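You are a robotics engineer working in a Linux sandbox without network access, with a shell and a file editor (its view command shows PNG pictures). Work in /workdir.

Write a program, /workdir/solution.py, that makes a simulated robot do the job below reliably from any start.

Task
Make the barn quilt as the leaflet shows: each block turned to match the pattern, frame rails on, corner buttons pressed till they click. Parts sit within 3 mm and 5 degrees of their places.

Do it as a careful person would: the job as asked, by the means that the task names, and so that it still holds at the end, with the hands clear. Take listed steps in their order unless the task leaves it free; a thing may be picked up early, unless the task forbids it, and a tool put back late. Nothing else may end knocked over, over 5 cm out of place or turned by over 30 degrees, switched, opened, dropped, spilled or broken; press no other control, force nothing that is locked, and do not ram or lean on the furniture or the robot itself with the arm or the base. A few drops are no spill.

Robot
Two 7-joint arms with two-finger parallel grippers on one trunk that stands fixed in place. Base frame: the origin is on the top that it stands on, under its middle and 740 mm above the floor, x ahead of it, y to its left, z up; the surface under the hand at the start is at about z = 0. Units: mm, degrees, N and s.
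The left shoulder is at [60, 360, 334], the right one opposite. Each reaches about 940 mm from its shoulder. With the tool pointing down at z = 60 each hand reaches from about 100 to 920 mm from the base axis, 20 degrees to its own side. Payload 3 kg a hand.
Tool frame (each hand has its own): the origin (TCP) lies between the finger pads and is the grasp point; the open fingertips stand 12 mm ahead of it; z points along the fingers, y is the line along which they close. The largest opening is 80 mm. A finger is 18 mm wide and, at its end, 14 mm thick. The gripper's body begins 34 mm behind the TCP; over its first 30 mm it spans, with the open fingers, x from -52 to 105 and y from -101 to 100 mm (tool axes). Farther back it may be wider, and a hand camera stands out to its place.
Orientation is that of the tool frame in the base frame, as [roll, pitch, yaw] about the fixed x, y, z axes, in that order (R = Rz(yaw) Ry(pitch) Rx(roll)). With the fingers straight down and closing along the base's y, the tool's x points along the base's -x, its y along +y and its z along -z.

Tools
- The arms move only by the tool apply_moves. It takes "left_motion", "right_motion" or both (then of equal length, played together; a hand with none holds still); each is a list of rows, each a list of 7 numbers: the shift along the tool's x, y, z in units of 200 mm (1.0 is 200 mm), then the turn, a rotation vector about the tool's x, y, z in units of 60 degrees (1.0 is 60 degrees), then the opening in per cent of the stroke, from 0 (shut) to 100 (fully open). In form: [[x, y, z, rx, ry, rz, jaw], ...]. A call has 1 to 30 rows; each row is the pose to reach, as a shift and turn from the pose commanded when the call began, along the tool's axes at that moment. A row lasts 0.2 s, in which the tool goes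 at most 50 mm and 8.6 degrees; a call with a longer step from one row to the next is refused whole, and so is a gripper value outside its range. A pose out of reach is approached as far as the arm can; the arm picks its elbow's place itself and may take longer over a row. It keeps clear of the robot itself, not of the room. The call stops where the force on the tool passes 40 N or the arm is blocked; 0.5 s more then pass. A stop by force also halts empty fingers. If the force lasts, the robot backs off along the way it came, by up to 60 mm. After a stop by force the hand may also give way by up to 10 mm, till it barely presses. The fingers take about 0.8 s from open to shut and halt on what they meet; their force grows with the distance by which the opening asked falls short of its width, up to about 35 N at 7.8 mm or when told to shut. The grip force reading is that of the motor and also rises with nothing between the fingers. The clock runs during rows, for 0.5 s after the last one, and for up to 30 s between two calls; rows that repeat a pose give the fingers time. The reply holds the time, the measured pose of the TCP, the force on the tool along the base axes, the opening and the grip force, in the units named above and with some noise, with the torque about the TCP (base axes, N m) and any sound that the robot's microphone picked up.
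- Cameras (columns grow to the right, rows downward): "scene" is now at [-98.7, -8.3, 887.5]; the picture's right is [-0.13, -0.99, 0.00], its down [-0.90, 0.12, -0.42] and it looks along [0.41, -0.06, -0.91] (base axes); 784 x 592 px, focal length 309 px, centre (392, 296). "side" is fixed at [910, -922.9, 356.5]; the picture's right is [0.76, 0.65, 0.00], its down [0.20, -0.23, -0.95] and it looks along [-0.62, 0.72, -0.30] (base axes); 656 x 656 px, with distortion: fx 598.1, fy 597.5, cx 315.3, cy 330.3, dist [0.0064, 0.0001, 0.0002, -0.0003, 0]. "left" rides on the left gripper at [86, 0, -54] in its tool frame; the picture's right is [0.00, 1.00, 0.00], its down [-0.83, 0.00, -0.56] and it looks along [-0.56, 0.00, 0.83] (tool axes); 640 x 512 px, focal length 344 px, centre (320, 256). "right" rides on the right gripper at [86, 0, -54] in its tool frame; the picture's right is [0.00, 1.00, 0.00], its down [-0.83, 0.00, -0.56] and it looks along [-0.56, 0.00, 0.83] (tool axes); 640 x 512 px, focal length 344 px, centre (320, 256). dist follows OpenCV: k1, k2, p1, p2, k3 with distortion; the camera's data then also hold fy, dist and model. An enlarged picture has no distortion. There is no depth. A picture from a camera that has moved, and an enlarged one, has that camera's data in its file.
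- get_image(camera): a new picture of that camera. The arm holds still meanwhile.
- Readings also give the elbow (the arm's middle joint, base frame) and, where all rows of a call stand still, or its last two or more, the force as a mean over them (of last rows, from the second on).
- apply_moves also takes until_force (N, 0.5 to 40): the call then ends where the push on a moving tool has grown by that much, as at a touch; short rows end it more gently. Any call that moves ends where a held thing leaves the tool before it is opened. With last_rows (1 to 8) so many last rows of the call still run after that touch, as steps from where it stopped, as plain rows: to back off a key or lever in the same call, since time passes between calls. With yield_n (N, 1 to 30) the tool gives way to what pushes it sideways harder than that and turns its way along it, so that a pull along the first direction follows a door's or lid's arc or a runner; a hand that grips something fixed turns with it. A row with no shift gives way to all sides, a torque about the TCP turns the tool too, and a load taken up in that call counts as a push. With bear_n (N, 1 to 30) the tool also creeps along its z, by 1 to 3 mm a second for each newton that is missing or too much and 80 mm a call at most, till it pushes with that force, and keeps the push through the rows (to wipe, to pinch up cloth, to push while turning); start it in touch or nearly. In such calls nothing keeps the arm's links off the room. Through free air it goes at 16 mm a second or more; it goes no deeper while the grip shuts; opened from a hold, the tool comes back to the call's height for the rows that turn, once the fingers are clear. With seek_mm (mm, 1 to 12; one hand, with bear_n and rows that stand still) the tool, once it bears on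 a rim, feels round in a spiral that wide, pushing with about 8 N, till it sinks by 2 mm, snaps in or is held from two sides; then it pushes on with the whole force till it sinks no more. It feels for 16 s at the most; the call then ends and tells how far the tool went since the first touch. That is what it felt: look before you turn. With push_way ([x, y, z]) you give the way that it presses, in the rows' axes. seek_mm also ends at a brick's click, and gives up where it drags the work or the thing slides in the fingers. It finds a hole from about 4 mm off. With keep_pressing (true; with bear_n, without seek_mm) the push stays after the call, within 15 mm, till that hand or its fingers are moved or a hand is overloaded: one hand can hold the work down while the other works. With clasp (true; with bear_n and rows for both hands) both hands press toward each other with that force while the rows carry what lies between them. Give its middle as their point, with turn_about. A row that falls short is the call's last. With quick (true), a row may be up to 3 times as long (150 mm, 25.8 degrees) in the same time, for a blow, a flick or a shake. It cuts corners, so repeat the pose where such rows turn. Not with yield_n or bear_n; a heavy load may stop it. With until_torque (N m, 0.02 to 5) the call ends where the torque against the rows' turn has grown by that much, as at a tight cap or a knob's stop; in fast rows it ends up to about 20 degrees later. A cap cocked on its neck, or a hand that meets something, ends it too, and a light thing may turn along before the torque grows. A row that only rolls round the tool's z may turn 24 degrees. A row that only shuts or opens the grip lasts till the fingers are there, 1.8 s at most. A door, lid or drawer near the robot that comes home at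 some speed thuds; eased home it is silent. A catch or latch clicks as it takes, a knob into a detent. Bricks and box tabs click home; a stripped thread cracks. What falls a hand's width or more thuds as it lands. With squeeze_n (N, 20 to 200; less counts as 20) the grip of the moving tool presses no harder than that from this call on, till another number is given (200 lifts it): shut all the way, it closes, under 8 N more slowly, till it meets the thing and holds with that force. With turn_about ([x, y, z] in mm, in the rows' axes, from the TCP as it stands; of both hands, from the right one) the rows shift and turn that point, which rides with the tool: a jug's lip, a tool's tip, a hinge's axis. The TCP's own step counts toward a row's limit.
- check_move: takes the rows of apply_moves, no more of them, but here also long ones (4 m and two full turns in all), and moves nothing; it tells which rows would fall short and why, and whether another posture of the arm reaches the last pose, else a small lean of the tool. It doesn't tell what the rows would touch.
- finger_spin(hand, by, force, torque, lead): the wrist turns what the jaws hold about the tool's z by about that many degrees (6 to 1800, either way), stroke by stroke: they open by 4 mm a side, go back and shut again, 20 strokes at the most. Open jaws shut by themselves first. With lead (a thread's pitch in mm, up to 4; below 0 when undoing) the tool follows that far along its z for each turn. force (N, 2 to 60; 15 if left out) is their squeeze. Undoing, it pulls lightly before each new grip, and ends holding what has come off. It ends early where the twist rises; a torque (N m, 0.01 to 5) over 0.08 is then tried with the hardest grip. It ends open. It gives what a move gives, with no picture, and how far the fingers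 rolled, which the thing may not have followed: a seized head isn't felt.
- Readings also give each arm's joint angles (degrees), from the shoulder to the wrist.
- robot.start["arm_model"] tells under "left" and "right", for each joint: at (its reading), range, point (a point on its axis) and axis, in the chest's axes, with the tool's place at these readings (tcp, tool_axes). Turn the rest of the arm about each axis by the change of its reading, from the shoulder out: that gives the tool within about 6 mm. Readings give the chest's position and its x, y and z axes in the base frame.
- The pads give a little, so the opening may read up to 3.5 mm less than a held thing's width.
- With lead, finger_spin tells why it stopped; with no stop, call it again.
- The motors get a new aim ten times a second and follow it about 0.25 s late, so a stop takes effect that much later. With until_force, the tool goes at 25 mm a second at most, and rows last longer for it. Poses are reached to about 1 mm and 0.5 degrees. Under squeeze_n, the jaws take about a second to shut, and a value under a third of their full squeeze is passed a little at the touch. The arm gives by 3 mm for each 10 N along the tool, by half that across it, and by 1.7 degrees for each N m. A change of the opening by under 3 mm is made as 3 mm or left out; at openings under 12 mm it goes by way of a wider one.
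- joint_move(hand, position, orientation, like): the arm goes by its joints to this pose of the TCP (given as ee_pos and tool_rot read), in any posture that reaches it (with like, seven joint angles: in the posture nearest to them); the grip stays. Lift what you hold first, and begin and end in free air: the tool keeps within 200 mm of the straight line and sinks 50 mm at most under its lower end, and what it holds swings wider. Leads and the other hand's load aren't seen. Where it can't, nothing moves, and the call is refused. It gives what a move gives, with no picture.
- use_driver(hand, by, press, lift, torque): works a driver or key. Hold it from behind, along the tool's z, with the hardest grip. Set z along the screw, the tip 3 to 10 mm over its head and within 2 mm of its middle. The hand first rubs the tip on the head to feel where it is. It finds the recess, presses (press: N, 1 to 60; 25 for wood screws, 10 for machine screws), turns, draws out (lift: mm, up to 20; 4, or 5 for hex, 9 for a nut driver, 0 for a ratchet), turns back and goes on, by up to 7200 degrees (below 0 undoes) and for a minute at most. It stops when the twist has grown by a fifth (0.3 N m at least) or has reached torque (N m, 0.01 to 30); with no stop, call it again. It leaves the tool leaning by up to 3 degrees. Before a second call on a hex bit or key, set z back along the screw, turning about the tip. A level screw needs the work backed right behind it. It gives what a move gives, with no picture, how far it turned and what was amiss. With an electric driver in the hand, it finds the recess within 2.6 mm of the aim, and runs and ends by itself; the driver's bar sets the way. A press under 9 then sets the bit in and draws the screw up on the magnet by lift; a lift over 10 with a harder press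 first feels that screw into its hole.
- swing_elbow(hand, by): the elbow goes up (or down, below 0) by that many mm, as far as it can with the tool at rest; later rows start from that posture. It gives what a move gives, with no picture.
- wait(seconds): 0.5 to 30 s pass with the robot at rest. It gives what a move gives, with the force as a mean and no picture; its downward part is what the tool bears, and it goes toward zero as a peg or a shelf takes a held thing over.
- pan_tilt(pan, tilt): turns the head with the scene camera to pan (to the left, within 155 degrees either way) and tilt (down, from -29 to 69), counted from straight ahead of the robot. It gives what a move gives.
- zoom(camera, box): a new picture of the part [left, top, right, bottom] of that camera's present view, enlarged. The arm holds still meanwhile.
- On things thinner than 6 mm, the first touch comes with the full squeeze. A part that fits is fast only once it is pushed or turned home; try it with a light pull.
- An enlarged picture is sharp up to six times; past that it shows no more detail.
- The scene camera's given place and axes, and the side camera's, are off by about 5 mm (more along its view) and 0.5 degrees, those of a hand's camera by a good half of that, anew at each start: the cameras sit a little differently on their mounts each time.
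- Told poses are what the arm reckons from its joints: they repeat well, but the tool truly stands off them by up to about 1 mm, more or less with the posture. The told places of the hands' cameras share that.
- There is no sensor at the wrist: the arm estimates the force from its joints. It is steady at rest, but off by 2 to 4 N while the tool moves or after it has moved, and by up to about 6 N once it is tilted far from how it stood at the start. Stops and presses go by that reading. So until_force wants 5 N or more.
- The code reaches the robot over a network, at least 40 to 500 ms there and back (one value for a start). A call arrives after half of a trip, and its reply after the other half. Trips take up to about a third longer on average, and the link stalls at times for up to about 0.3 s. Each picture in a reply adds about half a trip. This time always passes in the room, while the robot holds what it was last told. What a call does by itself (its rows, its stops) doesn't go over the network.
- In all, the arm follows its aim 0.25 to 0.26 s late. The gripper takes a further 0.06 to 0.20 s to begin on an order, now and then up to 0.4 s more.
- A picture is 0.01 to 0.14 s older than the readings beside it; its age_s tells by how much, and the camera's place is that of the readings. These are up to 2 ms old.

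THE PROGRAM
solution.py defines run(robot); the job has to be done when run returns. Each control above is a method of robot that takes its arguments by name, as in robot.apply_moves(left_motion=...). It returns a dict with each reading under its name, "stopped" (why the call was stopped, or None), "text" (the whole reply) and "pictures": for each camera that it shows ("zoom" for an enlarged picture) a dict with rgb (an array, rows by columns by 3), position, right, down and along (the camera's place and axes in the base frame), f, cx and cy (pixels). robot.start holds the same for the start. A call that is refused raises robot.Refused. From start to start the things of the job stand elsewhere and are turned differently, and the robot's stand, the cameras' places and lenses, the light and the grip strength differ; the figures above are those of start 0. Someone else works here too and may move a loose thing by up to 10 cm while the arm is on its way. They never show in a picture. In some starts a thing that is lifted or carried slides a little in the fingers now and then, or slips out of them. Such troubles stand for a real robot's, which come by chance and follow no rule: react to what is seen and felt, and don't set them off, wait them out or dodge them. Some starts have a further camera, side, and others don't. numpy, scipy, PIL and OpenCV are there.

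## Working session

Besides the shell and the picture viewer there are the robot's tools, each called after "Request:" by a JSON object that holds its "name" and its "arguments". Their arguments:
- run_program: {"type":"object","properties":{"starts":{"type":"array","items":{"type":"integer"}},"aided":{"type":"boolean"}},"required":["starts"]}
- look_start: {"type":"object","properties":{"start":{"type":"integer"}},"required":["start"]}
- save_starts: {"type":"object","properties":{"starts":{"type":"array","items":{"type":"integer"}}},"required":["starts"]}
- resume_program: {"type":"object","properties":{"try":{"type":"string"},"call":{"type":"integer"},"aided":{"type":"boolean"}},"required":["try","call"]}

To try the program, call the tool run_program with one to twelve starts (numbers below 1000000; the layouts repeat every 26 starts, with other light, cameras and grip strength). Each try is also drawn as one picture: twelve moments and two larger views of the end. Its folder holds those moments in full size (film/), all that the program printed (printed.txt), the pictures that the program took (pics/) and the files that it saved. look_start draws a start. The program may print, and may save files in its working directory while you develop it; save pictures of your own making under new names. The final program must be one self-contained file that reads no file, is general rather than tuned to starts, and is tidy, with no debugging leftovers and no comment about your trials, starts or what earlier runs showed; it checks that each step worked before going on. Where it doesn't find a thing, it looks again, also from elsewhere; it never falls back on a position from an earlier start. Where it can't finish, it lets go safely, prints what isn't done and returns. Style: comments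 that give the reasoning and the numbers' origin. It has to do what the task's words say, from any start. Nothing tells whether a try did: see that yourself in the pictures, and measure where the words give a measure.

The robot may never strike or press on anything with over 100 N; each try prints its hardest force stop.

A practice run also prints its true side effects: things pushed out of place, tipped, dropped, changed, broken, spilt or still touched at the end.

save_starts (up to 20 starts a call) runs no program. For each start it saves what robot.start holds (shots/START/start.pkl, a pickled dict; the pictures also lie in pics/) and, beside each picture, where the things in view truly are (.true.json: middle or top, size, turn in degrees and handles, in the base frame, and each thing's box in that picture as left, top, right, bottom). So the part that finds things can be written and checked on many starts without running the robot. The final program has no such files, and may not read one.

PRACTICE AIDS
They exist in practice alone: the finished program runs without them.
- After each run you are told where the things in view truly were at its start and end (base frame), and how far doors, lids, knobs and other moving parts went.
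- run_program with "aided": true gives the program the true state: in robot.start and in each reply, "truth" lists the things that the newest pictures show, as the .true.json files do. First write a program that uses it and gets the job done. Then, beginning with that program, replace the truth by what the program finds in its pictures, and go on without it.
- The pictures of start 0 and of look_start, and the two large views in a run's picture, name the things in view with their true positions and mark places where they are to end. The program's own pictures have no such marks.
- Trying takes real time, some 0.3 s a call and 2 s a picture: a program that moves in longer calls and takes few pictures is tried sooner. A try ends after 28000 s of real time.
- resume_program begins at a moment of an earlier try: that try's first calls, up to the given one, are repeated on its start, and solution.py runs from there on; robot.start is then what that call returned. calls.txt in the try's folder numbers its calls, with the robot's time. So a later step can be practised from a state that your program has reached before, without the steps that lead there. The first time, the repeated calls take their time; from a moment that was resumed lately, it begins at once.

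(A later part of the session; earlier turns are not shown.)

```bash
cd /workdir && sed -n 300,600p src/i_job.py
```

```text
        self.check_grip()
        self.let_go(HOVER)
        if not part.astray():      # else it has yet to fall onto its face, and is looked for
            self.map.add_found(Part(part.kind, part.T, np.inf))
            self.in_doubt = None
        self.say(f"the {plan.hand} hand has set a {part.kind.name} aside")

    def put_down(self):
        """Bring a part that can't go where it was meant to onto the bare table, or else lower it
        where it is."""
        rig, plan = self.rig, self.holding
        part = Part(plan.thing.kind, self.held_pose())
        goals = [(plan.thing.T, 1.5, None)] + self.map.free_spots(part, self.main, ())
        for goal, _, _ in sorted(goals, key=lambda goal: goal[1])[:30] * (not plan.abandoned):
            way = self.way_to(goal)
            if way:
                plan.abandoned = True
                return self.set_aside(goal, way)
        rig.feel(plan.hand, shift(z=-part.corners()[:, 2].min()) @ rig.tool(plan.hand), 7, 2.5)
        self.let_go(HOVER)

    def set_in_place(self):
        """Line the held part up with its place, seen in the same picture, and lower it in."""
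        rig, plan, board = self.rig, self.holding, self.map.board
        hand, kind, goal, touches = plan.hand, plan.thing.kind, plan.goal, 0
        on_board = inverse(board.T) @ kind.nearest_turn(board.T @ plan.place.on_board, goal)
        self.carry(plan.way)
        for _ in range(9):
            fit = self.measure_held()
            before, goal = goal, levelled(board.T, fit.T[2, 3] if fit else 0) @ on_board
            if gap(goal, before) > 12 or angle_between(goal, before) > 6:      # the board was moved
                way = self.way_to(goal)
                if way is None:
                    raise Setback("the place has gone out of reach")
                self.carry(way)
                continue
            above = shift(z=OVER_QUILT - BOARD_TOP) @ goal
            miss = apply(self.held_pose(), kind.corners) - apply(above, kind.corners)
            print("miss", np.abs(miss).max(0), "grasp", plan.grasp[:3, 3], fit and (fit.share, fit.T[:3, 3], yaw_of(fit.T)))
            if np.abs(miss[:, 2]).max() > 4 or np.abs(miss[:, :2]).max() > 1.5:
                if rig.feel(hand, above @ plan.grasp, 8, 4.0):
                    raise Setback("something lies on the board")
                continue
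            end = goal @ plan.grasp
            end = shift(z=release_lift(self.map.ground(), end, plan.width)) @ end
            if np.abs(miss[:, :2]).max() > 0.5:
                rig.move(hand, [above @ plan.grasp])
            touched = rig.feel(hand, end, 7, 1.5)
            self.check_grip()
            print("down", touched, self.held_pose()[2, 3], (end @ inverse(plan.grasp))[2, 3], rig.reading[hand + "_contact_force"])
            # Friction may stop a part on the chamfer of its stud or pin; let go, it slides on.
            entered = self.held_pose()[2, 3] < (QUILT_TOP - 2.5 if kind.round else STUD_TOP)
            if not touched or entered or rig.tool(hand)[2, 3] < end[2, 3] + 2:
                return
            touches += 1
            rig.move(hand, [above @ plan.grasp])
            if touches == 3:
                break
        raise Setback(f"the {kind.name} does not go into its place")

    def press_home(self):
        """Let go, press on the part with shut fingers, and tell by their height whether it is down."""
        rig, hand, kind = self.rig, self.holding.hand, self.holding.thing.kind
        tips = finger_points(0)
        self.let_go(self.held_pose()[2, 3] + kind.height + 6 - apply(rig.tool(hand), tips)[:, 2].min())
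        rig.jaws(hand, 0)
        start = rig.tool(hand)
        seated = BOARD_TOP + kind.height
        for force in (15, 25, 36) if kind.round else (9, 20):
            rig.feel(hand, shift(z=seated - 3 - 0.4 * force - apply(start, tips)[:, 2].min()) @ start, force, 1.2)
            height = apply(rig.tool(hand), tips)[:, 2].min()
            print("press", force, height, rig.reading[hand + "_contact_force"], [l for l in rig.reading["text"].split("\n") if "_" not in l and "joints" not in l and "chest" not in l and "head" not in l])
            down = height < seated + 1.5
            if down and (not kind.round or "click" in rig.reading["text"]):
                break
        rig.move(hand, [start])
        return down

    def fill(self):
        """Put the held part into its place; a picture, if it shows the place, has the last word."""
        hand, kind, place = self.holding.hand, self.holding.thing.kind, self.holding.place
        self.set_in_place()
        down = self.press_home()
        self.rise(hand)
        share = colour_share(self.hand_view(hand), kind, self.map.board.T @ place.on_board, kind.top_colours)
        print("share", share)
        if not down or share < 0.75:
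            raise Setback(f"the {kind.name} does not sit in its place")
        place.filled, self.in_doubt = True, None
        self.say(f"a {kind.name} is in place")

    def free_hands(self):
        if self.holding and self.in_doubt and self.gripping():
            self.put_down()
        if self.holding:
            self.let_go(HOVER)
        for hand in SHOULDERS:
            self.rise(hand)

    def recover(self):
        """After a setback: free the hands, and bring the map up to date before anything else moves."""
        self.free_hands()
        if self.in_doubt:
            part = self.in_doubt
            found = self.find_near(part.kind, part.T[:3, 3])
            self.in_doubt = None
            if not found:
                self.search(part.kind)
        if self.map.stale:
            self.map.survey(self.head_views())


# ----------------------------------------------------------------------------------- the job

PATIENCE = 20      # steps in a row without a part placed; clearing the board's way takes up to 8


class Job(Handler):
    """Decides what to do next."""

    def __init__(self, robot):
        super().__init__(robot)
        self.board_goal = []      # where the board is to be slid, once that has been chosen

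    def plan(self, hand, parts, goals, aside):
        parts = [part for part in parts if part in self.map.parts]
        if not parts or not goals:
            return None
        ground = self.map.ground(parts if aside else ())
        return plan_transfer(self.motion(hand), ground, parts, goals, aside, self.rig.posture(hand))

    def place_one(self, hand, kind):
        board = self.map.board
        plan = self.take(lambda: self.plan(hand, self.map.loose(kind), [
            (board.T @ place.on_board @ T, 0, place) for place in board.open_places(kind) for T in kind.turns], False))
        if plan:
            self.fill()
        return bool(plan)

    def move_aside(self, hand, part, shunned=()):
        plan = self.take(lambda: self.plan(hand, [part], self.map.free_spots(part, self.main, shunned), True))
        if plan:
            self.set_aside(plan.goal, plan.way)
        return bool(plan)

    def sweep(self, goal):
        """What the board covers on its way to a goal, with 8 mm to spare, and the parts in it."""
        swept = apply(np.array([self.map.board.T, goal]), SLAB * 1.08).reshape(-1, 3)
        return swept, [part for part in self.map.parts if overlap(part.corners(), swept) > 0]

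    def board_goals(self):
        """Poses of the board with every place in reach, those that mean the least work first."""
        board, motion, options = self.map.board, self.motion(self.main), []
        for x, y, spin in lattice(*[np.arange(-180, 181, 15)] * 2, (0, 12, -12, 24, -24, 40, -40)):
            goal = shift(x, y) @ board.T @ turn(2, spin)
            if 300 < motion.polar(goal)[0] < 500:
                swept, in_way = self.sweep(goal)
                if self.map.room.clearance(swept).min() > 0:
                    options.append((np.hypot(x, y) + abs(spin) + 150 * len(in_way), len(options), goal))
        for _, _, goal in sorted(options):
            # The places have to stay in reach if the slide ends a few mm off its goal.
            if all(serves(motion, shift(*off) @ goal, board.places) for off in lattice((-3, 3), (-3, 3))):
                yield goal

    def make_room(self):
        """If some places are out of the arm's reach, take a step toward sliding the bare board
        to where none is: set aside a part in its way, or slide it.  Tells whether it did."""
        board = self.map.board
        if board.seated() or serves(self.motion(self.main), board.T, board.places):
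            return False
        stuck = []
        for goal in itertools.islice(itertools.chain(self.board_goal, self.board_goals()), 25):
            self.board_goal = [goal]
            swept, in_way = self.sweep(goal)
            if not in_way:
                if self.slide_board(goal):
                    return True
            elif not any(part in stuck for part in in_way):
                if any(self.move_aside(self.main, part, [swept]) for part in in_way):
                    return True
                stuck += in_way
        return False

    def slide_board(self, goal):
        hand, board = self.main, self.map.board
        plan = self.take(lambda: plan_slide(self.motion(hand), self.map.ground(), board, goal))
        if plan:
            self.map.stale = True
            self.rig.move(hand, plan.way, stride=15)
            board.T = levelled(self.held_pose())
            self.let_go(HOVER)
            self.rise(hand)
            self.map.stale, self.board_goal = board not in self.look(hand), []
            self.say("the board is slid into easy reach")
        return bool(plan)

    def clear_beside(self, part):
        """Set aside the nearest neighbour of a part that can be moved; tells whether one could."""
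        others = [other for kind in STEPS for other in self.map.loose(kind) if other is not part and gap(other.T, part.T) < 130]
        return any(self.move_aside(hand, other) for other in sorted(others, key=lambda other: gap(other.T, part.T))
                   for hand in self.hands_for(other.T[:3, 3]))

    def step(self, kind):
        """One step toward the next place of a kind, by the simplest means that has a plan."""
        for stray in self.map.strays():
            if any(self.move_aside(hand, stray) for hand in self.hands_for(stray.T[:3, 3])) or self.clear_beside(stray):
                return
        if self.make_room():
            return
        if not self.map.loose(kind):
            self.search(kind)
            if not self.map.loose(kind):
                raise Setback(f"no {kind.name} is to be seen that lies free")
        for hand in (self.main, OTHER[self.main]):
            if self.place_one(hand, kind) or any(self.move_aside(hand, part) for part in self.map.loose(kind)):
                return
        if not any(self.clear_beside(part) for part in self.map.loose(kind)):
            self.map.stale = True
            raise Setback(f"no {kind.name} can be reached")

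    def inspect(self):
        """With the arms parked, see from the head that every place shows its colours.  A part
        that doesn't is looked at from near by, like one that fell."""
        for hand in SHOULDERS:
            self.park(hand)
        board = self.map.board
        view = self.rig.zoom(self.rig.look("scene"), board.T[:3, 3], 170)
        T = Fit([view], board.T, board.pieces(view), doubt([4, 4, 1], [0.2, 0.2, 1])).T
        shares = [colour_share(view, place.kind, T @ place.on_board, place.kind.top_colours) for place in board.places]
        print("inspect", np.round(shares, 2).tolist())
        for place, share in zip(board.places, shares):
            if share < 0.6:
                place.filled, self.in_doubt = False, Part(place.kind, board.T @ place.on_board)
                raise Setback(f"a {place.kind.name} does not look right")

    def to_do(self):
        """The kinds of the parts that are not in place, in the leaflet's order."""
        return [place.kind for place in (self.map.board if self.map else Board(np.eye(4))).open_places()]

    def build(self):
        """Tells whether the quilt was finished."""
        idle, fewest = 0, len(self.to_do())
        while idle < PATIENCE:
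            try:
                if self.main is None:
                    self.prepare()
                self.recover()
                if not self.to_do():
                    self.inspect()
                    return True
                self.step(self.to_do()[0])
            except Setback as setback:
                self.say(setback)
            idle = 0 if len(self.to_do()) < fewest else idle + 1
            fewest = min(fewest, len(self.to_do()))
        return False

    def withdraw(self):
        """Put down what is held and park the arms."""
        for _ in range(4 * bool(self.parking)):
            try:
                self.free_hands()
                for hand in self.parking:
                    self.park(hand)
                return
            except Setback as setback:
                self.say(setback)


def run(robot):
    job = Job(robot)
    if job.build():
        job.say("the quilt is finished")
    else:
        job.withdraw()
        to_do = job.to_do()
        job.say("not done: " + (", ".join(f"{to_do.count(kind)} x {kind.name}" for kind in STEPS if kind in to_do) or "the last check"))
```

```bash
cd /workdir && ls dev runs; cat dev/fake.py; cat dev/sim.py dev/par.sh
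```

```text
dev:
_all.py
a.png
b.png
base0.py
batchA.txt
batchB.txt
build.sh
calls.py
cam0.pkl
col.py
col2.py
diag.py
dims.py
f.sh
fake.py
kin0.py
lay.py
leaf.py
load.py
m0.png
m1.png
m2.png
m3.png
mast.py
mont.py
par.sh
real.py
rooms.pkl
show.py
sim
sim.py
sph0.py
src_v1
state0.pkl
state3.pkl
sub.py
t1.py
t2.py
t3.py
t4.py
t5.py
t6.py
t7.py
t8.py
t9.py
t_b.py
t_board.py
t_c.py
t_cm.py
t_det.py
t_jm.py
t_room.py
t_route.py
t_route2.py
t_s.py
tab.py
troubles.py
vis0.py
world.py
z_debug.py

runs:
003_start3
004_start3
005_start0
006_start3
007_start3
008_start0
008_start1
008_start10
008_start11
008_start12
008_start2
008_start4
008_start5
008_start6
008_start7
008_start8
008_start9
009_start0
009_start4
010_start0
010_start2
010_start4
010_start9
# kinematic stand-in for the robot with a flat-shaded renderer (development only)
from scipy.spatial import ConvexHull
import time as _t
class FakeRefused(Exception): pass
def _faces(P):
    h=ConvexHull(P);out={}
    for e,s in zip(h.equations,h.simplices): out.setdefault(tuple(np.round(e,3)),set()).update(s)
    return [(np.array(e[:3]),P[list(v)]) for e,v in out.items()]
_FC={}
def faces(P):
    k=P.tobytes()
    if k not in _FC:_FC[k]=_faces(P)
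    return _FC[k]
class Fake:
    Refused=FakeRefused
    def __init__(s,i,seed=0,trouble=None):
        s.start=pickle.load(open(f'/workdir/shots/{i}/start.pkl','rb'));s.room,s.board,s.parts=layout(i,seed);s.rng=rng=np.random.default_rng(seed*100+i)
        s.q=postures(s.start);s.w={h:80. for h in s.q};s.held={h:None for h in s.q};s.t=0;s.head=s.start['pictures']['scene'];s.log=[];s.calls=0;s.pics=0;s.trouble=trouble;s.minclear=(99,None)
        s.err={h:nudge(np.r_[rng.normal(0,1.7,3),rng.normal(0,.003,3)]) for h in s.q};s.err['scene']=nudge(np.r_[rng.normal(0,3,3),rng.normal(0,.004,3)])
        v=View(s.head,Camera());s.tab=np.median(v.rgb[v.labels==TABLE],0);s.hue=v.camera.table_hue;s.last=None
    def col(s,c,g): a,b=HUES[c,:2]+s.hue;return np.clip(np.array([np.exp(a),1,np.exp(b)])*(g+6)-6,0,255)
    def reading(s,stopped=None,text=''):
        s.calls+=1;r={'stopped':stopped,'text':text,'time_s':s.t}
        for h,q in s.q.items():
            T=tool_at(h,q);r.update({h+'_ee_pos':T[:3,3].round(1).tolist(),h+'_tool_rot':Rotation.from_matrix(T[:3,:3]).as_euler('xyz',degrees=True).round(1).tolist(),h+'_width':s.w[h],h+'_joint angles':((q-ZEROS[h])*SIGNS[h]).tolist(),h+'_contact_force':[0,0,0]})
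        return r
    def solids(s,without=None): return [apply(s.board.T,P) for P in s.board.solids()]*(without is not s.board)+[p.corners() for p in s.parts if p is not without]
    def hit(s,h,T):
        """how deep the hand or its load is in the ground"""
        th=s.held[h] and s.held[h][0];P=apply(T,np.r_[finger_points(s.w[h]),HAND_UNDERSIDE]);deep=-P[:,2].min()
        if th is not None and th is not s.board:
            U=T@s.held[h][1];pl=s.place_of(th.kind,U,2.2)
            if U[2,3]<-.3 or pl and U[2,3]<11.7: return 1
            if not pl: P=np.r_[P,apply(U,th.kind._rim(0,-.5)),apply(U,th.kind.top*[1,1,0])]
        P=P[P[:,2]<46]
        for S in s.solids(th) if len(P) else []:
            lo,hi=S.min(0),S.max(0);Q=P[((P>lo)&(P<hi)).all(1)]
            for x in Q:
                if cv2.pointPolygonTest(footprint(S),(float(x[0]),float(x[1])),True)>.3: deep=max(deep,hi[2]-x[2])
        return deep
    def place_of(s,kind,U,tol):
        for pl in s.board.open_places(kind):
            G=kind.nearest_turn(s.board.T@pl.on_board,U)
            if np.abs((apply(G,kind.corners)-apply(U,kind.corners))[:,:2]).max()<tol: return pl
    def watch(s,h):
        m=Motion(h,s.room,s.q[OTHER[h]],[]);c=m.gaps(s.q[h],finger_points(s.w[h])).min()
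        if c<s.minclear[0] and s.t>8: s.minclear=(round(float(c),1),round(s.t),why(m,s.q[h],finger_points(s.w[h])),[f.name for f in traceback.extract_stack()[-6:-1]],np.int32(s.q[h]).tolist(),np.int32(s.q[OTHER[h]]).tolist())
    def setq(s,h,q):
        s.q[h]=q
        if s.held[h]:
            th,G=s.held[h];th.T=tool_at(h,q)@G
            if th is s.board:
                th.T=levelled(th.T)
                if any(overlap(p.corners(),apply(th.T,SLAB))>0 for p in s.parts): s.log.append('board shoves a part')
    def jaw(s,h,w):
        T=tool_at(h,s.q[h])
        if s.held[h]:
            if w<s.w[h]+1: return
            s.drop(h)
        if w<s.w[h]:
            for p in s.parts:
                L=inverse(T)@p.T;c=apply(L,p.kind.corners);tip=apply(inverse(p.T),apply(T,finger_points(0)))
                if tip[:,2].min()<p.kind.height-2 and c[:,0].min()<0<c[:,0].max() and abs(L[1,3])<s.w[h]/2 and w<2*p.kind.half[1] and np.abs(apply(inverse(p.T),T[None,:3,3])[0,:2]).max()<p.kind.half[0]+5:
                    d=0 if p.kind.round else wrap(heading(T)-yaw_of(p.T),90);p.T=p.T@turn(2,d);L=inverse(T)@p.T;L[1,3]=0
                    s.held[h]=(p,L);s.w[h]=2*p.kind.half[1]-.6;return
            b=inverse(s.board.T)@T
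            if apply(T,finger_points(0))[:,2].min()<22 and np.abs(b[:2,3]).max()<60 and w<26: s.held[h]=(s.board,inverse(b));s.w[h]=25.4;return
        s.w[h]=w
    def drop(s,h):
        th=s.held[h][0];s.held[h]=None
        if th is s.board: return
        pl=s.place_of(th.kind,th.T,2.2) if th.T[2,3]<33 else None
        if pl:
            G=th.kind.nearest_turn(s.board.T@pl.on_board,th.T);s.log.append(round(float(np.abs((apply(G,th.kind.corners)-th.corners())[:,:2]).max()),1));pl.filled=True;s.parts.remove(th)
        else:
            z=max([S[:,2].max() for S in s.solids(th) if overlap(S,th.corners())>0],default=0)
            if th.T[2,3]-z>3 or z: s.log.append(f'fell {th.kind.name} {th.T[2,3]:.0f}->{z:.0f}')
            th.T=levelled(th.T,z)
    def poses(s,kw):
        h=[h for h in s.q if h+'_motion' in kw][0];rows=np.array(kw[h+'_motion']);assert 1<=len(rows)<=30 and rows[:,6].min()>=0 and rows[:,6].max()<=100
        T0=tool_at(h,s.q[h]);return h,T0,[T0@nudge(r[:6]*ROW_UNITS) for r in rows],rows[:,6]*.8
    def ik(s,h,q,T):
        for k in range(3):
            q,ok=reach(h,q[None],(T@nudge(step_of(inverse(tool_at(h,q))@T)*(k>0)))[None],8);q=q[0]
            if not ok[0] or np.linalg.norm(tool_at(h,q)[:3,3]-T[:3,3])<.25: break
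        return q,ok[0]
    def apply_moves(s,until_force=None,**kw):
        h,A,P,W=s.poses(kw);s.t+=.7
        for a,b in zip([A]+P,P):
            if np.linalg.norm(a[:3,3]-b[:3,3])>50 or angle_between(a,b)>8.6: raise FakeRefused('step')
        for T,w in zip(P,W):
            d=np.linalg.norm(T[:3,3]-A[:3,3]);s.t+=max(.2,d/25 if until_force else 0)
            if len(P)==1 or abs(w-s.w[h])>1 and not s.held[h]: s.jaw(h,w)
            if s.trouble and s.trouble(s,h): return s.reading('the held thing left the tool')
            for U in between(A,T,1.0 if until_force else 10):
                if s.hit(h,U)>0 and s.hit(h,U)>s.hit(h,A):
                    if not until_force: s.log.append(f'CRASH t={s.t:.0f}')
                    q,_=s.ik(h,s.q[h],A);s.setq(h,q);return s.reading('force','click')
                A=U
            q,ok=s.ik(h,s.q[h],T)
            if not ok: s.log.append('short');return s.reading()
            s.setq(h,q)
            if d>8: s.watch(h)
        return s.reading()
    def check_move(s,**kw):
        h,A,P,W=s.poses(kw);q=s.q[h]
        for k,T in enumerate(P):
            for U in between(A,T):
                q,ok=reach(h,q[None],U[None],8);q=q[0]
                if not ok[0]: return {'text':f'would fall short: row {k+1} ('}
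            A=T
        return {'text':'every row is in reach'}
    def joint_move(s,hand,position,orientation,like):
        q=np.array(like)*SIGNS[hand]+ZEROS[hand];q0=s.q[hand];Q=q0+np.linspace(0,1,12)[:,None]*(q-q0);P=tool_at(hand,Q)[:,:3,3]
        if P[:,2].min()<min(P[0,2],P[-1,2])-50: raise FakeRefused('sinks')
        for x in Q:
            s.setq(hand,x);s.watch(hand)
            if s.hit(hand,tool_at(hand,x))>0: s.log.append('CRASH jm')
        s.t+=1.2+np.abs(q-q0).max()/60;return s.reading()
    def wait(s,seconds): s.t+=seconds+.2;return s.reading()
    def pan_tilt(s,pan,tilt):
        p=s.head;R=turn(2,pan-np.degrees(np.arctan2(p['along'][1],p['along'][0])))[:3,:3];s.head=dict(p,**{k:R@p[k] for k in('right','down','along')});return s.reading()
    def get_image(s,camera):
        if camera=='scene' and s.t<2: return {'pictures':{camera:s.head}}
        if camera=='scene': return {'pictures':{camera:s.render(s.head,camera,(592,784))}}
        C=tool_at(camera,s.q[camera])@CAMERA
        return {'pictures':{camera:s.render(dict(position=C[:3,3],right=C[:3,0],down=C[:3,1],along=C[:3,2],f=344.,cx=320.,cy=256.),camera,(512,640))}}
    def zoom(s,camera,box):
        p=s.head;k=784/(box[2]-box[0]);assert box[0]>=0 and box[1]>=0 and box[2]<=784 and box[3]<=592
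        return {'pictures':{'zoom':s.render(dict(p,f=p['f']*k,cx=(p['cx']-box[0])*k,cy=(p['cy']-box[1])*k),'scene',(592,784))}}
    def render(s,p,name,shape):
        s.pics+=1;s.t+=.3;T=pose(p['position'],Rotation.from_matrix(np.c_[p['right'],p['down'],p['along']]).as_matrix())@s.err[name];eye=T[:3,3]
        im=np.zeros((shape[0]*2,shape[1]*2,3),np.uint8);im[:]=s.col(WHITE,120);c=np.array([p['cx'],p['cy']])*2-.5
        def poly(P,col):
            L=(P-eye)@T[:3,:3];f=L[:,2]>8
            if not f.any(): return
            if not f.all():
                a,b=L[f][:,None],L[~f][None];L=np.r_[L[f],(a+(b-a)*((a[...,2:]-8)/(a[...,2:]-b[...,2:]))).reshape(-1,3)]
            u=c+2*p['f']*L[:,:2]/L[:,2:];hull=cv2.convexHull(np.float32(u))
            if np.abs(u).max()>4000:
                a,hull=cv2.intersectConvexConvex(hull,np.float32([[-9,-9],[1600,-9],[1600,1300],[-9,1300]]))
                if hull is None or a<=0: return
            cv2.fillConvexPoly(im,np.int32(hull*16),[float(x) for x in col],shift=4)
        def solid(U,P,cl,g,side=.72):
            for n,F in faces(P):
                n=U[:3,:3]@n;F=apply(U,F)
                if n@(eye-F[0])>0: poly(F,s.col(cl,g*(1 if n[2]>.6 else side)))
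        poly(np.c_[s.room.area(),np.zeros(4)],s.tab);poly(apply(s.room.leaflet,LEAFLET_SOLID),s.col(WHITE,200))
        solid(s.board.T,SLAB,WOOD,70);items=[]
        G={YELLOW:150,RED:40,BLUE:70,GREEN:75,WHITE:190}
        def part(k,U):
            solid(U,k.corners,k.colour,G[k.colour])
            if k.patch is not None: poly(apply(U,k.patch),s.col(WHITE,190))
        for pl in s.board.places:
            U=s.board.T@pl.on_board
            if pl.filled: items.append((U,lambda k=pl.kind,U=U:part(k,U)))
            else: items.append((U,lambda k=pl.kind,U=U:(solid(U,np.r_[PEGS[k],PEGS[k][PEGS[k][:,2]<PEGS[k][:,2].max()]*[1,1,0]],WOOD,135,.6))))
        items+=[(q.T,lambda q=q:part(q.kind,q.T)) for q in s.parts]
        for U,f in sorted(items,key=lambda it:(it[0][2,3]>13,-np.linalg.norm(it[0][:2,3]-eye[:2]))): f()
        poly(circle(50,0,42),(30,30,32));poly(PLATE_MIDDLE+lattice(*[(-1,1)]*3)*PLATE_HALF,(30,30,32));poly(np.r_[POLE_FOOT+circle(18,0),POLE_FOOT+circle(18,0)+780*POLE_AXIS],(30,30,32))
        for h,q in s.q.items():
            F=link_frames(h,q)
            for b,r,l in zip(ball_centres(F),BALL_RADIUS,BALL_LINK):
                d=b-eye
                if (h!=name or l<5) and np.linalg.norm(d)>1.2*r: poly(b+circle(r,0,sides=12)[:,:2]@np.linalg.svd(d[None])[2][1:],s.col(WHITE,200))
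            for sd in (1,-1): poly(apply(F[8],(lattice((-9,9),(0,14),(-8,-4 if s.held[h] else 12))+[0,s.w[h]/2,0])*[1,sd,1]),(30,30,32))
        im=cv2.resize(im,shape[::-1],interpolation=cv2.INTER_AREA);s.last=im;return dict(p,rgb=im)
import os;os.environ['OMP_NUM_THREADS']=os.environ['OPENBLAS_NUM_THREADS']='1'
exec(open('/workdir/dev/load.py').read());exec(open('/workdir/dev/world.py').read());exec(open('/workdir/dev/diag.py').read());exec(open('/workdir/dev/fake.py').read())
import io,contextlib,traceback,copy
cv2.setNumThreads(1)
if os.path.exists('/workdir/dev/troubles.py'): exec(open('/workdir/dev/troubles.py').read())
_step=Job.step
def snap(i,n): return pickle.load(open(f'/workdir/dev/sim/{i}_{n}.pkl','rb'))
def one(i,seed=0,trouble=None):
    f=Fake(i,seed,trouble);out=io.StringIO();t0=time.time();n=[0]
    f.start=dict(f.start,pictures={'scene':f.start['pictures']['scene']})
    for x in glob.glob(f'/workdir/dev/sim/{i}_*.pkl'): os.remove(x)
    def step(job,*a):
        n[0]+=1;print('STEP',n[0]);last,f.last=f.last,None;pickle.dump((job,a),open(f'/workdir/dev/sim/{i}_{n[0]}.pkl','wb'));f.last=last
        if n[0]>60: raise RuntimeError('too many steps')
        return _step(job,*a)
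    Job.step=step
    with contextlib.redirect_stdout(out):
        try: run(f)
        except Exception: traceback.print_exc(file=out);cv2.imwrite(f'/workdir/dev/sim/{i}.png',f.last[:,:,::-1]) if f.last is not None else 0
    Job.step=_step
    open(f'/workdir/dev/sim/{i}.txt','w').write(out.getvalue());L=out.getvalue().splitlines();notes=[];k=0
    for l in L:
        if l.startswith('STEP'): k=l[5:]
        elif re.match(r'\d+ s: ',l) and 'is in place' not in l and 'finished' not in l:
            m=l.split(': ',1)[1];a=re.match(r'the (\w)\w+ hand has set a (\w)',m)
            m=a[1].upper()+a[2] if a else 'SLIDE' if 'is slid' in m else f'#{k} '+m.replace('the ','')[:34]
            if not notes or a or notes[-1].split(' ',1)[-1]!=m.split(' ',1)[-1]: notes.append(m)
    print(i,'OK' if not f.board.open_places() and 'Traceback' not in out.getvalue() else f'FAIL{17-len(f.board.open_places())}',f't={f.t:.0f} cpu={time.time()-t0:.0f} e={max([x for x in f.log if not isinstance(x,str)],default=0)}',f.minclear if f.minclear[0]<-4 else '',[x for x in f.log if isinstance(x,str)][:4] or '',', '.join(notes[:14]),L[-1][:80] if 'Traceback' in out.getvalue() and 'Setback' not in L[-1] else '',flush=True)
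if __name__=='__main__':
    os.makedirs('/workdir/dev/sim',exist_ok=True)
    for i in sys.argv[1:]: one(int(i),int(os.environ.get('SEED',0)),Trouble(int(i)+100*int(os.environ.get('SEED',0))) if os.environ.get('TROUBLE') else None)
cd /workdir; echo "$@" | tr ' ' '\n' | xargs -P2 -I{} python dev/sim.py {} 2>&1 | cut -c1-330
```

```bash
cd /workdir && cat dev/real.py dev/troubles.py dev/f.sh dev/show.py dev/t_det.py dev/z_debug.py dev/calls.py
```

```text
# rebuild views of a recorded real run
exec(open('/workdir/dev/load.py').read());exec(open('/workdir/dev/world.py').read());exec(open('/workdir/dev/diag.py').read())
import os
class Run:
    def __init__(s,name):
        s.dir=f'/workdir/runs/{name}';s.L=pickle.load(open(s.dir+'/calls.pkl','rb'));s.cams={n:Camera() for n in ('scene','left','right')}
        files=sorted(glob.glob(s.dir+'/pics/*.json'));s.files={}
        meta=[(f,json.load(open(f))) for f in files if 'true' not in f];k=0
        for i,(n,kw,r) in enumerate(s.L):
            if n in('get_image','zoom'):
                c,p=list(r['pictures'].items())[0]
                for j in range(k,len(meta)):
                    f,m=meta[j]
                    if f.endswith('_'+c+'.json') and np.allclose(m['position'],p['position'],atol=.11) and np.allclose(m['along'],p['along'],atol=2e-3): s.files[i]=f[:-5]+'.png';k=j+1;break
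    def pic(s,i):
        n,kw,r=s.L[i];c,p=list(r['pictures'].items())[0];return dict(p,rgb=cv2.imread(s.files[i])[:,:,::-1].copy())
    def reading(s,i):
        while not isinstance(s.L[i][2],dict) or 'right_joint angles' not in s.L[i][2] or s.L[i][0]=='check_move': i-=1
        return s.L[i][2]
    def tool(s,i,h='right'):
        r=s.reading(i);return pose(r[h+'_ee_pos'],Rotation.from_euler('xyz',r[h+'_tool_rot'],degrees=True).as_matrix())
    def view(s,i):
        name=s.L[i][1]['camera'];r=s.reading(i);v=View(s.pic(i),s.cams[name]);hide_robot(v,postures(r),name)
        if name!='scene': hide_fingers(v,r[name+'_width'])
        return v
    def truth(s,i): return s.L[i][2].get('truth')
    def pics(s,a=0,b=10**6): return [i for i in s.files if a<=i<=b]
    def board_truth(s,i):
        t=[t for t in s.truth(i) or [] if t['name'][0]=='q'];return flat(*t[0]['centre'][:2],t[0]['yaw']) if t else []
    def calib(s,h='right'):
        I=[i for i in s.pics() if s.L[i][1]['camera']==h][:3];b=Board(s.board_truth(I[0]));calibrate(s.cams[h],[s.view(i) for i in I],b);return b
    def grips(s,h='right'):
        """calls in which the fingers shut on something"""
        return [i for i,(n,kw,r) in enumerate(s.L) if n=='apply_moves' and isinstance(r,dict) and h+'_motion' in kw and kw[h+'_motion'][0][6]==0 and r[h+'_width']>15 and s.reading(i-1)[h+'_width']>r[h+'_width']+4]
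    def board_at(s,i):
        """the board with its filled places, by the truth of the pictures up to call i"""
        T=next(T for k in range(i,-1,-1) if isinstance(s.L[k][2],dict) for T in [s.board_truth(k)] if len(T));b=Board(T)
        for k in range(max(i-400,0),i+1):
            for t in (isinstance(s.L[k][2],dict) and s.truth(k)) or []:
                if t['name'] in NAME and abs(t['foot_top_z'][0]-12)<1.5:
                    B=s.board_truth(k);B=B if len(B) else T
                    for p in b.open_places(NAME[t['name']]):
                        if gap(B@p.on_board,shift(*t['centre']))<5: p.filled=True
        return b
def edges_pic(v,T,pieces,span=1.5):
    im=canvas(v);e=Edges(v,T,pieces,span);m=e.misfit(T)[0];sk=v.sketch(T,pieces).labels;im[cv2.morphologyEx(sk,cv2.MORPH_GRADIENT,np.ones((2,2)))>0]=(255,255,0)
    for p,d in zip(e.targets,m): cv2.circle(im,tuple(np.int32(p)),2,(0,255,0) if abs(d)<1.5 else (0,0,255),-1)
    return im
def fine_board(R,i):
    """board pose from the truth of the board and its seated parts in this reply"""
    tr=R.truth(i) or [];T=R.board_truth(i)
    if not len(T): return None
    b=R.board_at(i);A=[[0,0]];B=[T[:2,3]]
    for t in tr:
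        for p in b.places:
            if NAME.get(t['name']) is p.kind and abs(t['foot_top_z'][0]-12)<1.5 and gap(T@p.on_board,shift(*t['centre']))<5: A.append(p.on_board[:2,3]);B.append(t['centre'][:2])
    A,B=np.array(A,float),np.array(B,float);a,c=A-A.mean(0),B-B.mean(0);y0=np.radians(yaw_of(T))
    y=np.arctan2((a[:,0]*c[:,1]-a[:,1]*c[:,0]).sum()+1e4*np.sin(y0),(a*c).sum()+1e4*np.cos(y0));U=turn(2,np.degrees(y));U[:2,3]=B.mean(0)-U[:2,:2]@A.mean(0);b.T=U;return b

class Trouble:
    """random slips, slides and moved things for the stand-in robot"""
    def __init__(t,seed): t.rng=np.random.default_rng(seed);t.n=0
    def __call__(t,s,h):
        if s.held[h] and s.held[h][0] is not s.board and s.held[h][0].T[2,3]>30:
            u=t.rng.uniform()
            if u<.012 and t.n<3:
                t.n+=1;p=s.held[h][0];s.drop(h);s.w[h]=.2;return True
            if u<.03:
                p,G=s.held[h];s.held[h]=(p,shift(t.rng.uniform(-2,2),0,t.rng.uniform(0,2))@turn(1,t.rng.uniform(-3,3))@G)
        return False
f () 
{ 
    awk -F'[][]' -v a=$2 -v b=$3 '$2>=a && $2<=b' runs/$1/log.txt | sed -E 's/([0-9]\.[0-9]{2})[0-9]+/\1/g; s/stopped in row [0-9]+ \(right hand\): //; s/"the force on the tool changed.*//' | cut -c1-170
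}
exec(open('/workdir/dev/real.py').read())
R=Run(sys.argv[1]);ims=[]
for i in sys.argv[3:]:
    i=max(R.pics(0,int(i)));im=R.pic(i)['rgb'][:,:,::-1].copy();cv2.putText(im,str(i),(5,25),0,.8,(0,255,255),2);ims.append(im)
c=min(3,len(ims));sheet(ims,c,'/tmp/o.png',float(sys.argv[2]))
exec(open('/workdir/dev/load.py').read())
NAME={'yellow block':CENTRE,'blue striped block':STRIPED,'red triangle block':TRIANGLE,'green frame rail':RAIL,'white corner button':BUTTON}
def detect(v,room,board):
    v.hide(apply(room.leaflet,LEAFLET_SOLID));fit=find_board(v,board,room.area(90))
    w=v.without([apply(fit.T,s) for s in board.solids()] if fit else []);out=[]
    for k in STEPS:
        if k is BUTTON: w=w.without([p.corners() for p in out])
        out+=[Part(k,T) for T in find_parts(w,k,room.area(15))]
    return fit,out
def report(tag,fit,parts,truth):
    e=[]
    for t in truth:
        if t['name'] in NAME:
            c=[p for p in parts if p.kind is NAME[t['name']] and gap(p.T,shift(*t['centre']))<25]
            if c: e.append([*(c[0].T[:2,3]-t['centre'][:2]),wrap(yaw_of(c[0].T)-t['yaw'],90) if not c[0].kind.round else 0])
    e=np.array(e) if e else np.zeros((1,3))
    print(tag,[sum(p.kind is k for p in parts) for k in STEPS],'matched',len(e),'mean',e.mean(0),'maxdev',abs(e-e.mean(0)).max(0),'board',fit and (fit.T[:3,3]-truth[0]['centre']+[0,0,14],round(fit.share,2)))
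def show(v,fit,parts):
    im=canvas(v)
    for p in parts:
        draw(im,v,p.corners())
        if p.kind.patch is not None: draw(im,v,apply(p.T,p.kind.patch),(0,255,0))
    if fit: draw(im,v,apply(fit.T,SLAB),(0,255,255))
    return im
if __name__=='__main__':
  ims=[]
  for i in (0,1,2,4,5,6,7,8,9,10,11,12):
    cam=Camera();d=pickle.load(open(f'runs/008_start{i}/full.pkl','rb'));v=View(d['pic'],cam);hide_robot(v,postures(d['r']));room=Room(v)
    for n in ('zl','zr'):
        d=pickle.load(open(f'runs/008_start{i}/{n}.pkl','rb'));t0=time.time();v=View(d['pic'],cam);hide_robot(v,postures(d['r']))
        fit,parts=detect(v,room,Board(np.eye(4)));report(f'{i}{n} {time.time()-t0:.1f}s',fit,parts,d['truth']);ims.append(show(v,fit,parts))
  sheet(ims[:12],4,sc=.6)
  cam=Camera();d=pickle.load(open(f'runs/008_start0/full.pkl','rb'));v=View(d['pic'],cam);hide_robot(v,postures(d['r']));room=Room(v)
  def hv(n,cam):
      d=pickle.load(open(f'runs/005_start0/{n}.pkl','rb'));v=View(d['pic'],cam);hide_robot(v,postures(d['r']),'right');hide_fingers(v,d['r']['right_width']);return v,d
  for names in (['board0','board1','board2','board3','board4'],['board2','board3'],['board1','board3'],['board0','board2','board4']):
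      cam=Camera();b=Board(flat(345,-240,-33));ok=calibrate(cam,[hv(n,cam)[0] for n in names],b)
      s=step_of(cam.mount);print(ok,s[:3],np.degrees(s[3:]),b.T[:3,3],yaw_of(b.T),[ (Fit(hv(n,cam)[0],b.T,b.outlines(),doubt([3,3,3],[1,1,2])).T[:3,3]-b.T[:3,3]) for n in ('board0','board1','board2','board3','board4')])
  cam=Camera();b=Board(flat(345,-240,-33));calibrate(cam,[hv(n,cam)[0] for n in ['board0','board1','board2','board3','board4']],b);pickle.dump(cam.__dict__,open('dev/cam0.pkl','wb'))
  ims=[]
  for n in 'board0 board2 board3 board4 block_over block_near block_grip rail_over rail_near button_over button_near button_held'.split():
      t0=time.time();v,d=hv(n,cam);fit,parts=detect(v,room,b);report(f'{n} {time.time()-t0:.1f}s',fit,parts,d['truth']);ims.append(show(v,fit,parts))
  sheet(ims,4,'dev/b.png',.73)


# ---- development only: record every call
import pickle as _pickle, traceback as _tb, time as _time
class _Rec:
    def __init__(s, robot):
        s._r = robot; s.Refused = robot.Refused; s.start = robot.start; s.log = [('start', {}, s._strip(robot.start))]
    def _strip(s, r):
        r = dict(r); r['pictures'] = {k: {a: b for a, b in dict(p).items() if a != 'rgb'} for k, p in (r.get('pictures') or {}).items()}; return r
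    def __getattr__(s, name):
        def f(**kw):
            try: r = getattr(s._r, name)(**kw)
            except s.Refused as e:
                s.log.append((name, kw, str(e))); print('REFUSED', name, str(e)[:200]); raise
            s.log.append((name, kw, s._strip(r))); return r
        return f
_run = run
def run(robot):
    np.set_printoptions(suppress=True, precision=1, linewidth=200, legacy='1.25')
    rec = _Rec(robot); t0 = _time.time(); out = open('log.txt', 'w')
    import builtins
    def _print(*a):
        builtins.print(f'[{len(rec.log) - 1}]', *a, file=out, flush=True)
    globals()['print'] = _print
    try: _run(rec)
    except Exception: _tb.print_exc(file=out); builtins.print(_tb.format_exc()[-400:])
    finally:
        _pickle.dump(rec.log, open('calls.pkl', 'wb')); builtins.print('real', round(_time.time() - t0), 'cpu', round(_time.process_time())); out.close()
import pickle,sys,numpy as np
np.set_printoptions(suppress=True,precision=1,linewidth=200,legacy='1.25')
L=pickle.load(open(f'/workdir/runs/{sys.argv[1]}/calls.pkl','rb'))
for rng in sys.argv[2:]:
  a,b=(rng.split('-')*2)[:2]
  for k in range(int(a),min(int(b)+1,len(L))):
    n,kw,r=L[k]
    if isinstance(r,str): print(k,n,'REFUSED',r[:200]);continue
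    h=kw.get('hand') or ('left' if 'left_motion' in kw else 'right')
    if n=='wait': continue
    if n in('get_image','zoom'):
        print(k,n,kw.get('camera'));continue
    if n=='check_move': print(k,n,r['text'][:300].replace('\n',' '));continue
    q=np.array(r[h+'_joint angles'])*([1,1,1,-1,1,-1,1] if h=='right' else [-1,1,-1,-1,-1,-1,-1])+[0,0,0,0,0,180,45 if h=='right' else -45]
    ex=[l for l in r['text'].split('\n') if not l.startswith(('left','right','chest','head','time_s'))]
    like=np.int32(np.array(kw['like'])*([1,1,1,-1,1,-1,1] if h=='right' else [-1,1,-1,-1,-1,-1,-1])+[0,0,0,0,0,180,45 if h=='right' else -45]) if 'like' in kw else len(kw.get(h+'_motion',[]))
    print(k,n[:5],h[0],like,r['time_s'],r[h+'_ee_pos'],np.int32(r[h+'_tool_rot']),np.int32(q),'w',r[h+'_width'],'F',r[h+'_contact_force'],' | '.join(ex)[:170])
```

```bash
cd /workdir && cat dev/load.py dev/world.py dev/diag.py dev/t_board.py dev/sub.py dev/build.sh; . dev/f.sh; f 010_start0 0 400 | head -70
```

```text
import glob,pickle,json,time,sys
_src=''.join(open(f).read() for f in sorted(glob.glob('/workdir/src/[a-z]_*.py')))
open('/workdir/dev/_all.py','w').write(_src)
exec(compile(_src,'/workdir/dev/_all.py','exec'))
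np.set_printoptions(suppress=True,precision=2,linewidth=180)
PAL=np.array([(200,160,120),(255,255,255),(40,90,150),(0,220,240),(0,0,220),(220,40,0),(0,160,0),(40,40,40)],np.uint8)
def postures(r): return {h:np.array(r[h+'_joint angles'])*SIGNS[h]+ZEROS[h] for h in SIGNS}
def canvas(v,labels=False):
    im=v.rgb[:,:,::-1].astype(np.uint8).copy()
    if labels: return PAL[v.labels]
    im[v.labels==UNSEEN]//=2;return im
def draw(im,v,P,col=(255,0,255)):
    l=v.local(P);l=l[l[:,2]>10]
    if len(l)>2: cv2.polylines(im,[cv2.convexHull(np.int32(v.pixels(l)*8))],True,col,1,shift=3)
def sheet(ims,cols,out='/workdir/dev/a.png',sc=1):
    ims=[cv2.resize(a,None,fx=sc,fy=sc,interpolation=cv2.INTER_AREA) for a in ims]
    H=max(a.shape[0] for a in ims);W=max(a.shape[1] for a in ims)
    ims=[cv2.copyMakeBorder(a,0,H-a.shape[0],0,W-a.shape[1],0) for a in ims]
    while len(ims)%cols: ims.append(ims[0]*0)
    cv2.imwrite(out,np.vstack([np.hstack(ims[k:k+cols]) for k in range(0,len(ims),cols)]))
# true layouts for the offline work
import sys;sys.path.insert(0,'/workdir/dev')
from lay import things
NAME={'yellow block':CENTRE,'blue striped block':STRIPED,'red triangle block':TRIANGLE,'green frame rail':RAIL,'white corner button':BUTTON}
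ROOMS=pickle.load(open('/workdir/dev/rooms.pkl','rb'))
def room_of(i):
    r=Room.__new__(Room);r.__dict__.update(ROOMS[i]);r.clutter=np.zeros((0,3));return r
def layout(i,seed=0):
    th=things(i);rng=np.random.default_rng(seed+i)
    b=[t for t in th if t['name'][0]=='q'][0];board=Board(flat(*b['centre'][:2],b['yaw']))
    parts=[Part(NAME[t['name']],flat(*t['centre'][:2],t['yaw']+(90*rng.integers(4) if NAME[t['name']] is not RAIL else 0))) for t in th if t['name'] in NAME]
    room=room_of(i)
    while sum(p.kind is BUTTON for p in parts)<4:
        bs=[p for p in parts if p.kind is BUTTON];c=bs[rng.integers(len(bs))].T[:2,3]+rng.uniform(-110,110,2);n=Part(BUTTON,flat(*c,0));big=apply(n.T,circle(35,0))
        if all(overlap(big,s)==0 for s in [p.corners() for p in parts]+[apply(board.T,SLAB)]) and room.clearance(np.array([[*c,20]]))[0]>40 and np.hypot(*(c-[60,-360]))>170: parts.append(n)
    return room,board,parts
def _kind(n): return [k for k in STEPS if k.name==n][0]
Kind.__reduce__=lambda s:(_kind,(s.name,))
def why(m,q,load):
    frames=link_frames(m.hand,q);balls,tool=ball_centres(frames),frames[8];mv,w,l=balls[MOVING],balls[WRIST],apply(tool,load)
    g={'room':m.room.clearance(mv)-BALL_RADIUS[MOVING],'other':ball_gaps(mv,*m.other)-18-BALL_RADIUS[MOVING],'self':ball_gaps(w,balls[SHOULDER],BALL_RADIUS[SHOULDER])-BALL_RADIUS[WRIST]-12,'low':balls[LIMB,2]-BALL_RADIUS[LIMB]-45,'loadroom':m.room.clearance(l),'loadbase':ball_gaps(l,BASE_CENTRES,BASE_RADII)-3}
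    for h,at in SHOULDERS.items(): g['keep'+h[0]]=outside(np.linalg.norm(w[:,:2]-at,axis=-1)-BASE_RADIUS,w[:,2]-BASE_TOP)-KEPT_OFF
    C={'room':mv,'other':mv,'self':w,'keepl':w,'keepr':w}
    return {k:(int(v.min()),*([np.int32(C[k][v.argmin()]).tolist()] if k in C else [])) for k,v in g.items() if v.min()<5}
def best(m,poses,load,tags,n=4):
    res=[]
    for sw in (0,45,-45,80,-80):
        q,ok=reach(m.hand,first_guess(m.hand,poses,sw),poses,40);c=m.gaps(q,load).min(-1)
        res+=[(c[k],sw,k,q[k]) for k in np.flatnonzero(ok)]
    res.sort(key=lambda r:-r[0]);seen=set()
    for c,sw,k,q in res:
        if k in seen: continue
        seen.add(k);print('   ',m.hand,tags[k],sw,int(c),np.int32(q),why(m,q,load))
        if len(seen)>=n: break
exec(open('/workdir/dev/real.py').read())
np.set_printoptions(legacy='1.25');rng=np.random.default_rng(0)
for name in sys.argv[1:]:
    R=Run(name);R.calib();res=[];t0=time.time();none=0
    for i in R.pics(30):
        w=R.reading(i)['right_width']
        if R.L[i][1]['camera']!='right' or not R.L[i-1][0]=='wait': continue
        b=fine_board(R,i);tool=R.tool(i)
        if b is None or gap(tool,b.T)>135 or tool[2,3]>100 or not (21<w<25 or 46<w<50) or R.L[i-2][1]['right_motion'][-1][6]>0: continue
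        v=R.view(i);k=STRIPED if w>40 else RAIL;true=b.T
        held=[t for t in R.truth(i) if t['name'] in NAME and t['foot_top_z'][0]>25]
        if held: t=held[0];v.hide(apply(flat(*t['centre'][:2],t['yaw'],t['foot_top_z'][0]),NAME[t['name']].corners*[1.1,1.1,1]))
        elif w<25: v.hide(apply(tool,box_corners(16,14,-5,34)))
        M=Map(room_of(int(name[9:])%26));M.board=b;M.hide_fixtures(v);E=[]
        for k in range(2):
            b.T=true@flat(*rng.uniform(-2.5,2.5,2),rng.uniform(-1,1));f=M.track_board(v)
            if f: P=np.r_[tool[:2,3],0][None];E.append([*(apply(levelled(f.T)@inverse(true),P)-P)[0,:2],wrap(yaw_of(f.T)-yaw_of(true)),f.T[2,3],f.share,i])
        res+=E;none+=2-len(E)
    res=np.array(res);d=np.hypot(*(res[:,:2]-np.median(res[:,:2],0)).T)
    print(name,len(res),'none',none,'med',np.median(res[:,:5],0),'sd',res[:,:4].std(0),'minshare',res[:,4].min().round(2),'worst',[(int(res[k,5]),round(d[k],1),round(res[k,4],2)) for k in np.argsort(-d)[:4]],round(time.time()-t0))
def sub(f,a,b):
    f='/workdir/src/'+f;s=open(f).read();assert s.count(a)==1,(f,s.count(a),a);open(f,'w').write(s.replace(a,b))
cd /workdir; cat src/[a-z]_*.py > solution.py; [ "$1" = final ] || cat dev/z_debug.py >> solution.py; python -c "import ast;ast.parse(open('solution.py').read())"; wc -l solution.py
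[51] 85 s: the board is slid into easy reach
[67] 106 s: the board is slid into easy reach
[80] held counts 54 55 62 [ 0.9 -0.4 -1.1  0.1 -1.8  0. ]
[80] miss [ 0.3  3.5 11.5] grasp [ 1.5  0.1 25.4] (0.65, array([ 366.2, -233.4,    0.6]), -35.88)
[83] held counts 52 60 60 [ 0.7 -0.1 -0.8  0.  -2.1  0. ]
[83] miss [0.  0.4 0.4] grasp [ 1.1  0.5 25.7] (0.76, array([ 366.2, -233.4,    1. ]), -35.89)
[84] down True 14.41 13.27 [-0.5, -1.4, 1.7]
[88] press 9 32.39 [-0.6, 0.9, 0.7] [
[92] share 1.0
[92] 144 s: a yellow block is in place
[105] held counts 61 56 105 [ 2.   0.1  1.2 -0.  -9.4  0.1]
[105] miss [ 1.4  1.2 15.8] grasp [ 0.3  0.6 19.6] (0.64, array([ 366.1, -233.7,    1. ]), -35.93)
[108] held counts 60 62 105 [ 0.3  0.   0.1 -0.  -1.1  0. ]
[108] miss [0.3 1.2 0.3] grasp [ 0.5  0.8 19.5] (0.69, array([ 366.5, -233.7,    0.7]), -35.94)
[110] down False 17.94 17.68 [0.1, -0.1, 0.4]
[114] press 9 32.28 [0.4, 0.3, 0.9] [
[118] share 1.0
[118] 184 s: a blue striped block is in place
[132] held counts 97 97 114 [-0.  -0.   0.1 -0.   0.   0. ]
[136] 214 s: the right hand has set a blue striped block aside
[152] held counts 81 81 106 [-0.2  0.   0.1 -0.   0.1  0.1]
[152] miss [ 2.5  0.6 14.9] grasp [ 0.4  0.3 19.3] (0.56, array([ 368.2, -233.9,    1.1]), -36.61)
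[155] held counts 81 81 106 [-0.1 -0.   0.1 -0.   0.2 -0. ]
[155] miss [0.7 0.3 0.6] grasp [ 0.4  0.1 19.3] (0.53, array([ 368.3, -234. ,    0.8]), -36.62)
[157] down False 18.11 18.00 [-0.5, 1.7, 0.4]
[161] press 9 32.22 [-0.8, 0.8, 1.7] [
[165] share 1.0
[165] 261 s: a blue striped block is in place
[180] held counts 75 76 85 [-0.   0.4 -0.1  0.4 -0.   0. ]
[180] miss [ 1.4  0.9 15.9] grasp [ -0.3 -11.1  21.1] (0.73, array([ 367.9, -234.3,    0.5]), -36.60)
[183] held counts 75 75 85 [ 0.   0.1 -0.1  0.1 -0.   0. ]
[183] miss [0.7 0.3 0.2] grasp [ -0.5 -10.9  21.1] (0.70, array([ 367.9, -234.3,    0.5]), -36.58)
[185] down False 25.45 25.59 [0.1, 0.9, 0.3]
[189] press 9 32.26 [0.1, 0.8, 1.3] [
[193] share 1.0
[193] 306 s: a blue striped block is in place
[209] held counts 80 75 109 [-0.3 -0.  -0.3  0.1  1.  -0.1]
[213] 341 s: the right hand has set a blue striped block aside
[230] held counts 83 89 110 [-0.  -0.4 -0.3 -0.4  0.1 -0. ]
[230] miss [ 1.5  0.3 15. ] grasp [ 0.3 -0.2 22.2] (0.67, array([ 368.7, -234.5,    0.5]), -36.60)
[233] held counts 93 93 111 [-0.  -0.1 -0.1 -0.2 -0.  -0. ]
[233] miss [0.4 0.3 0.3] grasp [ 0.5 -0.3 22.3] (0.69, array([ 368.8, -234.6,    0.5]), -36.59)
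[234] down False 24.54 24.67 [0.6, 1.1, 1.1]
[238] press 9 32.07 [-0.3, 0.6, 0.5] [
[242] share 1.0
[242] 388 s: a blue striped block is in place
[255] held counts 60 58 112 [-0.2 -0.1  0.3  0.2 -0.2 -0.1]
[255] miss [ 1.6  1.1 14.2] grasp [-0.2  0.6 19.9] (0.71, array([ 368.6, -234.6,    0.7]), -36.69)
[258] held counts 65 63 112 [-0.1  0.   0.1  0.  -0.  -0. ]
[258] miss [0.2 0.4 1. ] grasp [ 0.3  0.2 20. ] (0.64, array([ 368.3, -234.5,    0.7]), -36.67)
[259] down False 24.90 24.99 [1.1, 0.8, 0.8]
[263] press 9 32.31 [-0.5, 0.5, 0.1] [
[267] share 1.0
[267] 424 s: a red triangle block is in place
[280] held counts 81 78 109 [-0.1  0.   0.1 -0.1  0.3 -0.1]
[280] miss [ 0.3  3.4 14.3] grasp [-0.7 -0.2 20.5] (0.57, array([ 368.6, -234.1,    0.4]), -36.53)
[283] held counts 83 83 109 [-0.1  0.  -0.   0.   0.1 -0.1]
[283] miss [0.1 0.2 0.6] grasp [-0.3 -0.1 20.3] (0.61, array([ 368.2, -233.8,    0.3]), -36.50)
[284] down False 24.43 24.87 [-0.1, 1.8, 0.4]
[288] press 9 32.19 [-1.1, 1.1, 1.1] [
[292] share 1.0
[292] 462 s: a red triangle block is in place
[300] 476 s: the thing is not where it was
[316] held counts 28 82 98 [-0.2  0.8 -1.2  4.1 -0.4 -0.1]
[316] miss [ 1.2  1.2 15.4] grasp [ 0.6 12.  22.3] (0.58, array([ 368.6, -233.1,    0.3]), -36.67)
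[319] held counts 86 89 98 [ 0.1 -0.1 -0.  -0.  -0.   0. ]
[319] miss [1.3 0.6 0.2] grasp [ 0.5 12.  22.6] (0.5, array([ 368.7, -233.4,    0.2]), -36.65)
[321] down False 24.12 24.29 [-1.1, -0.6, -0.4]
[325] press 9 32.17 [-0.6, 0.9, 2.0] [
[329] share 1.0
```

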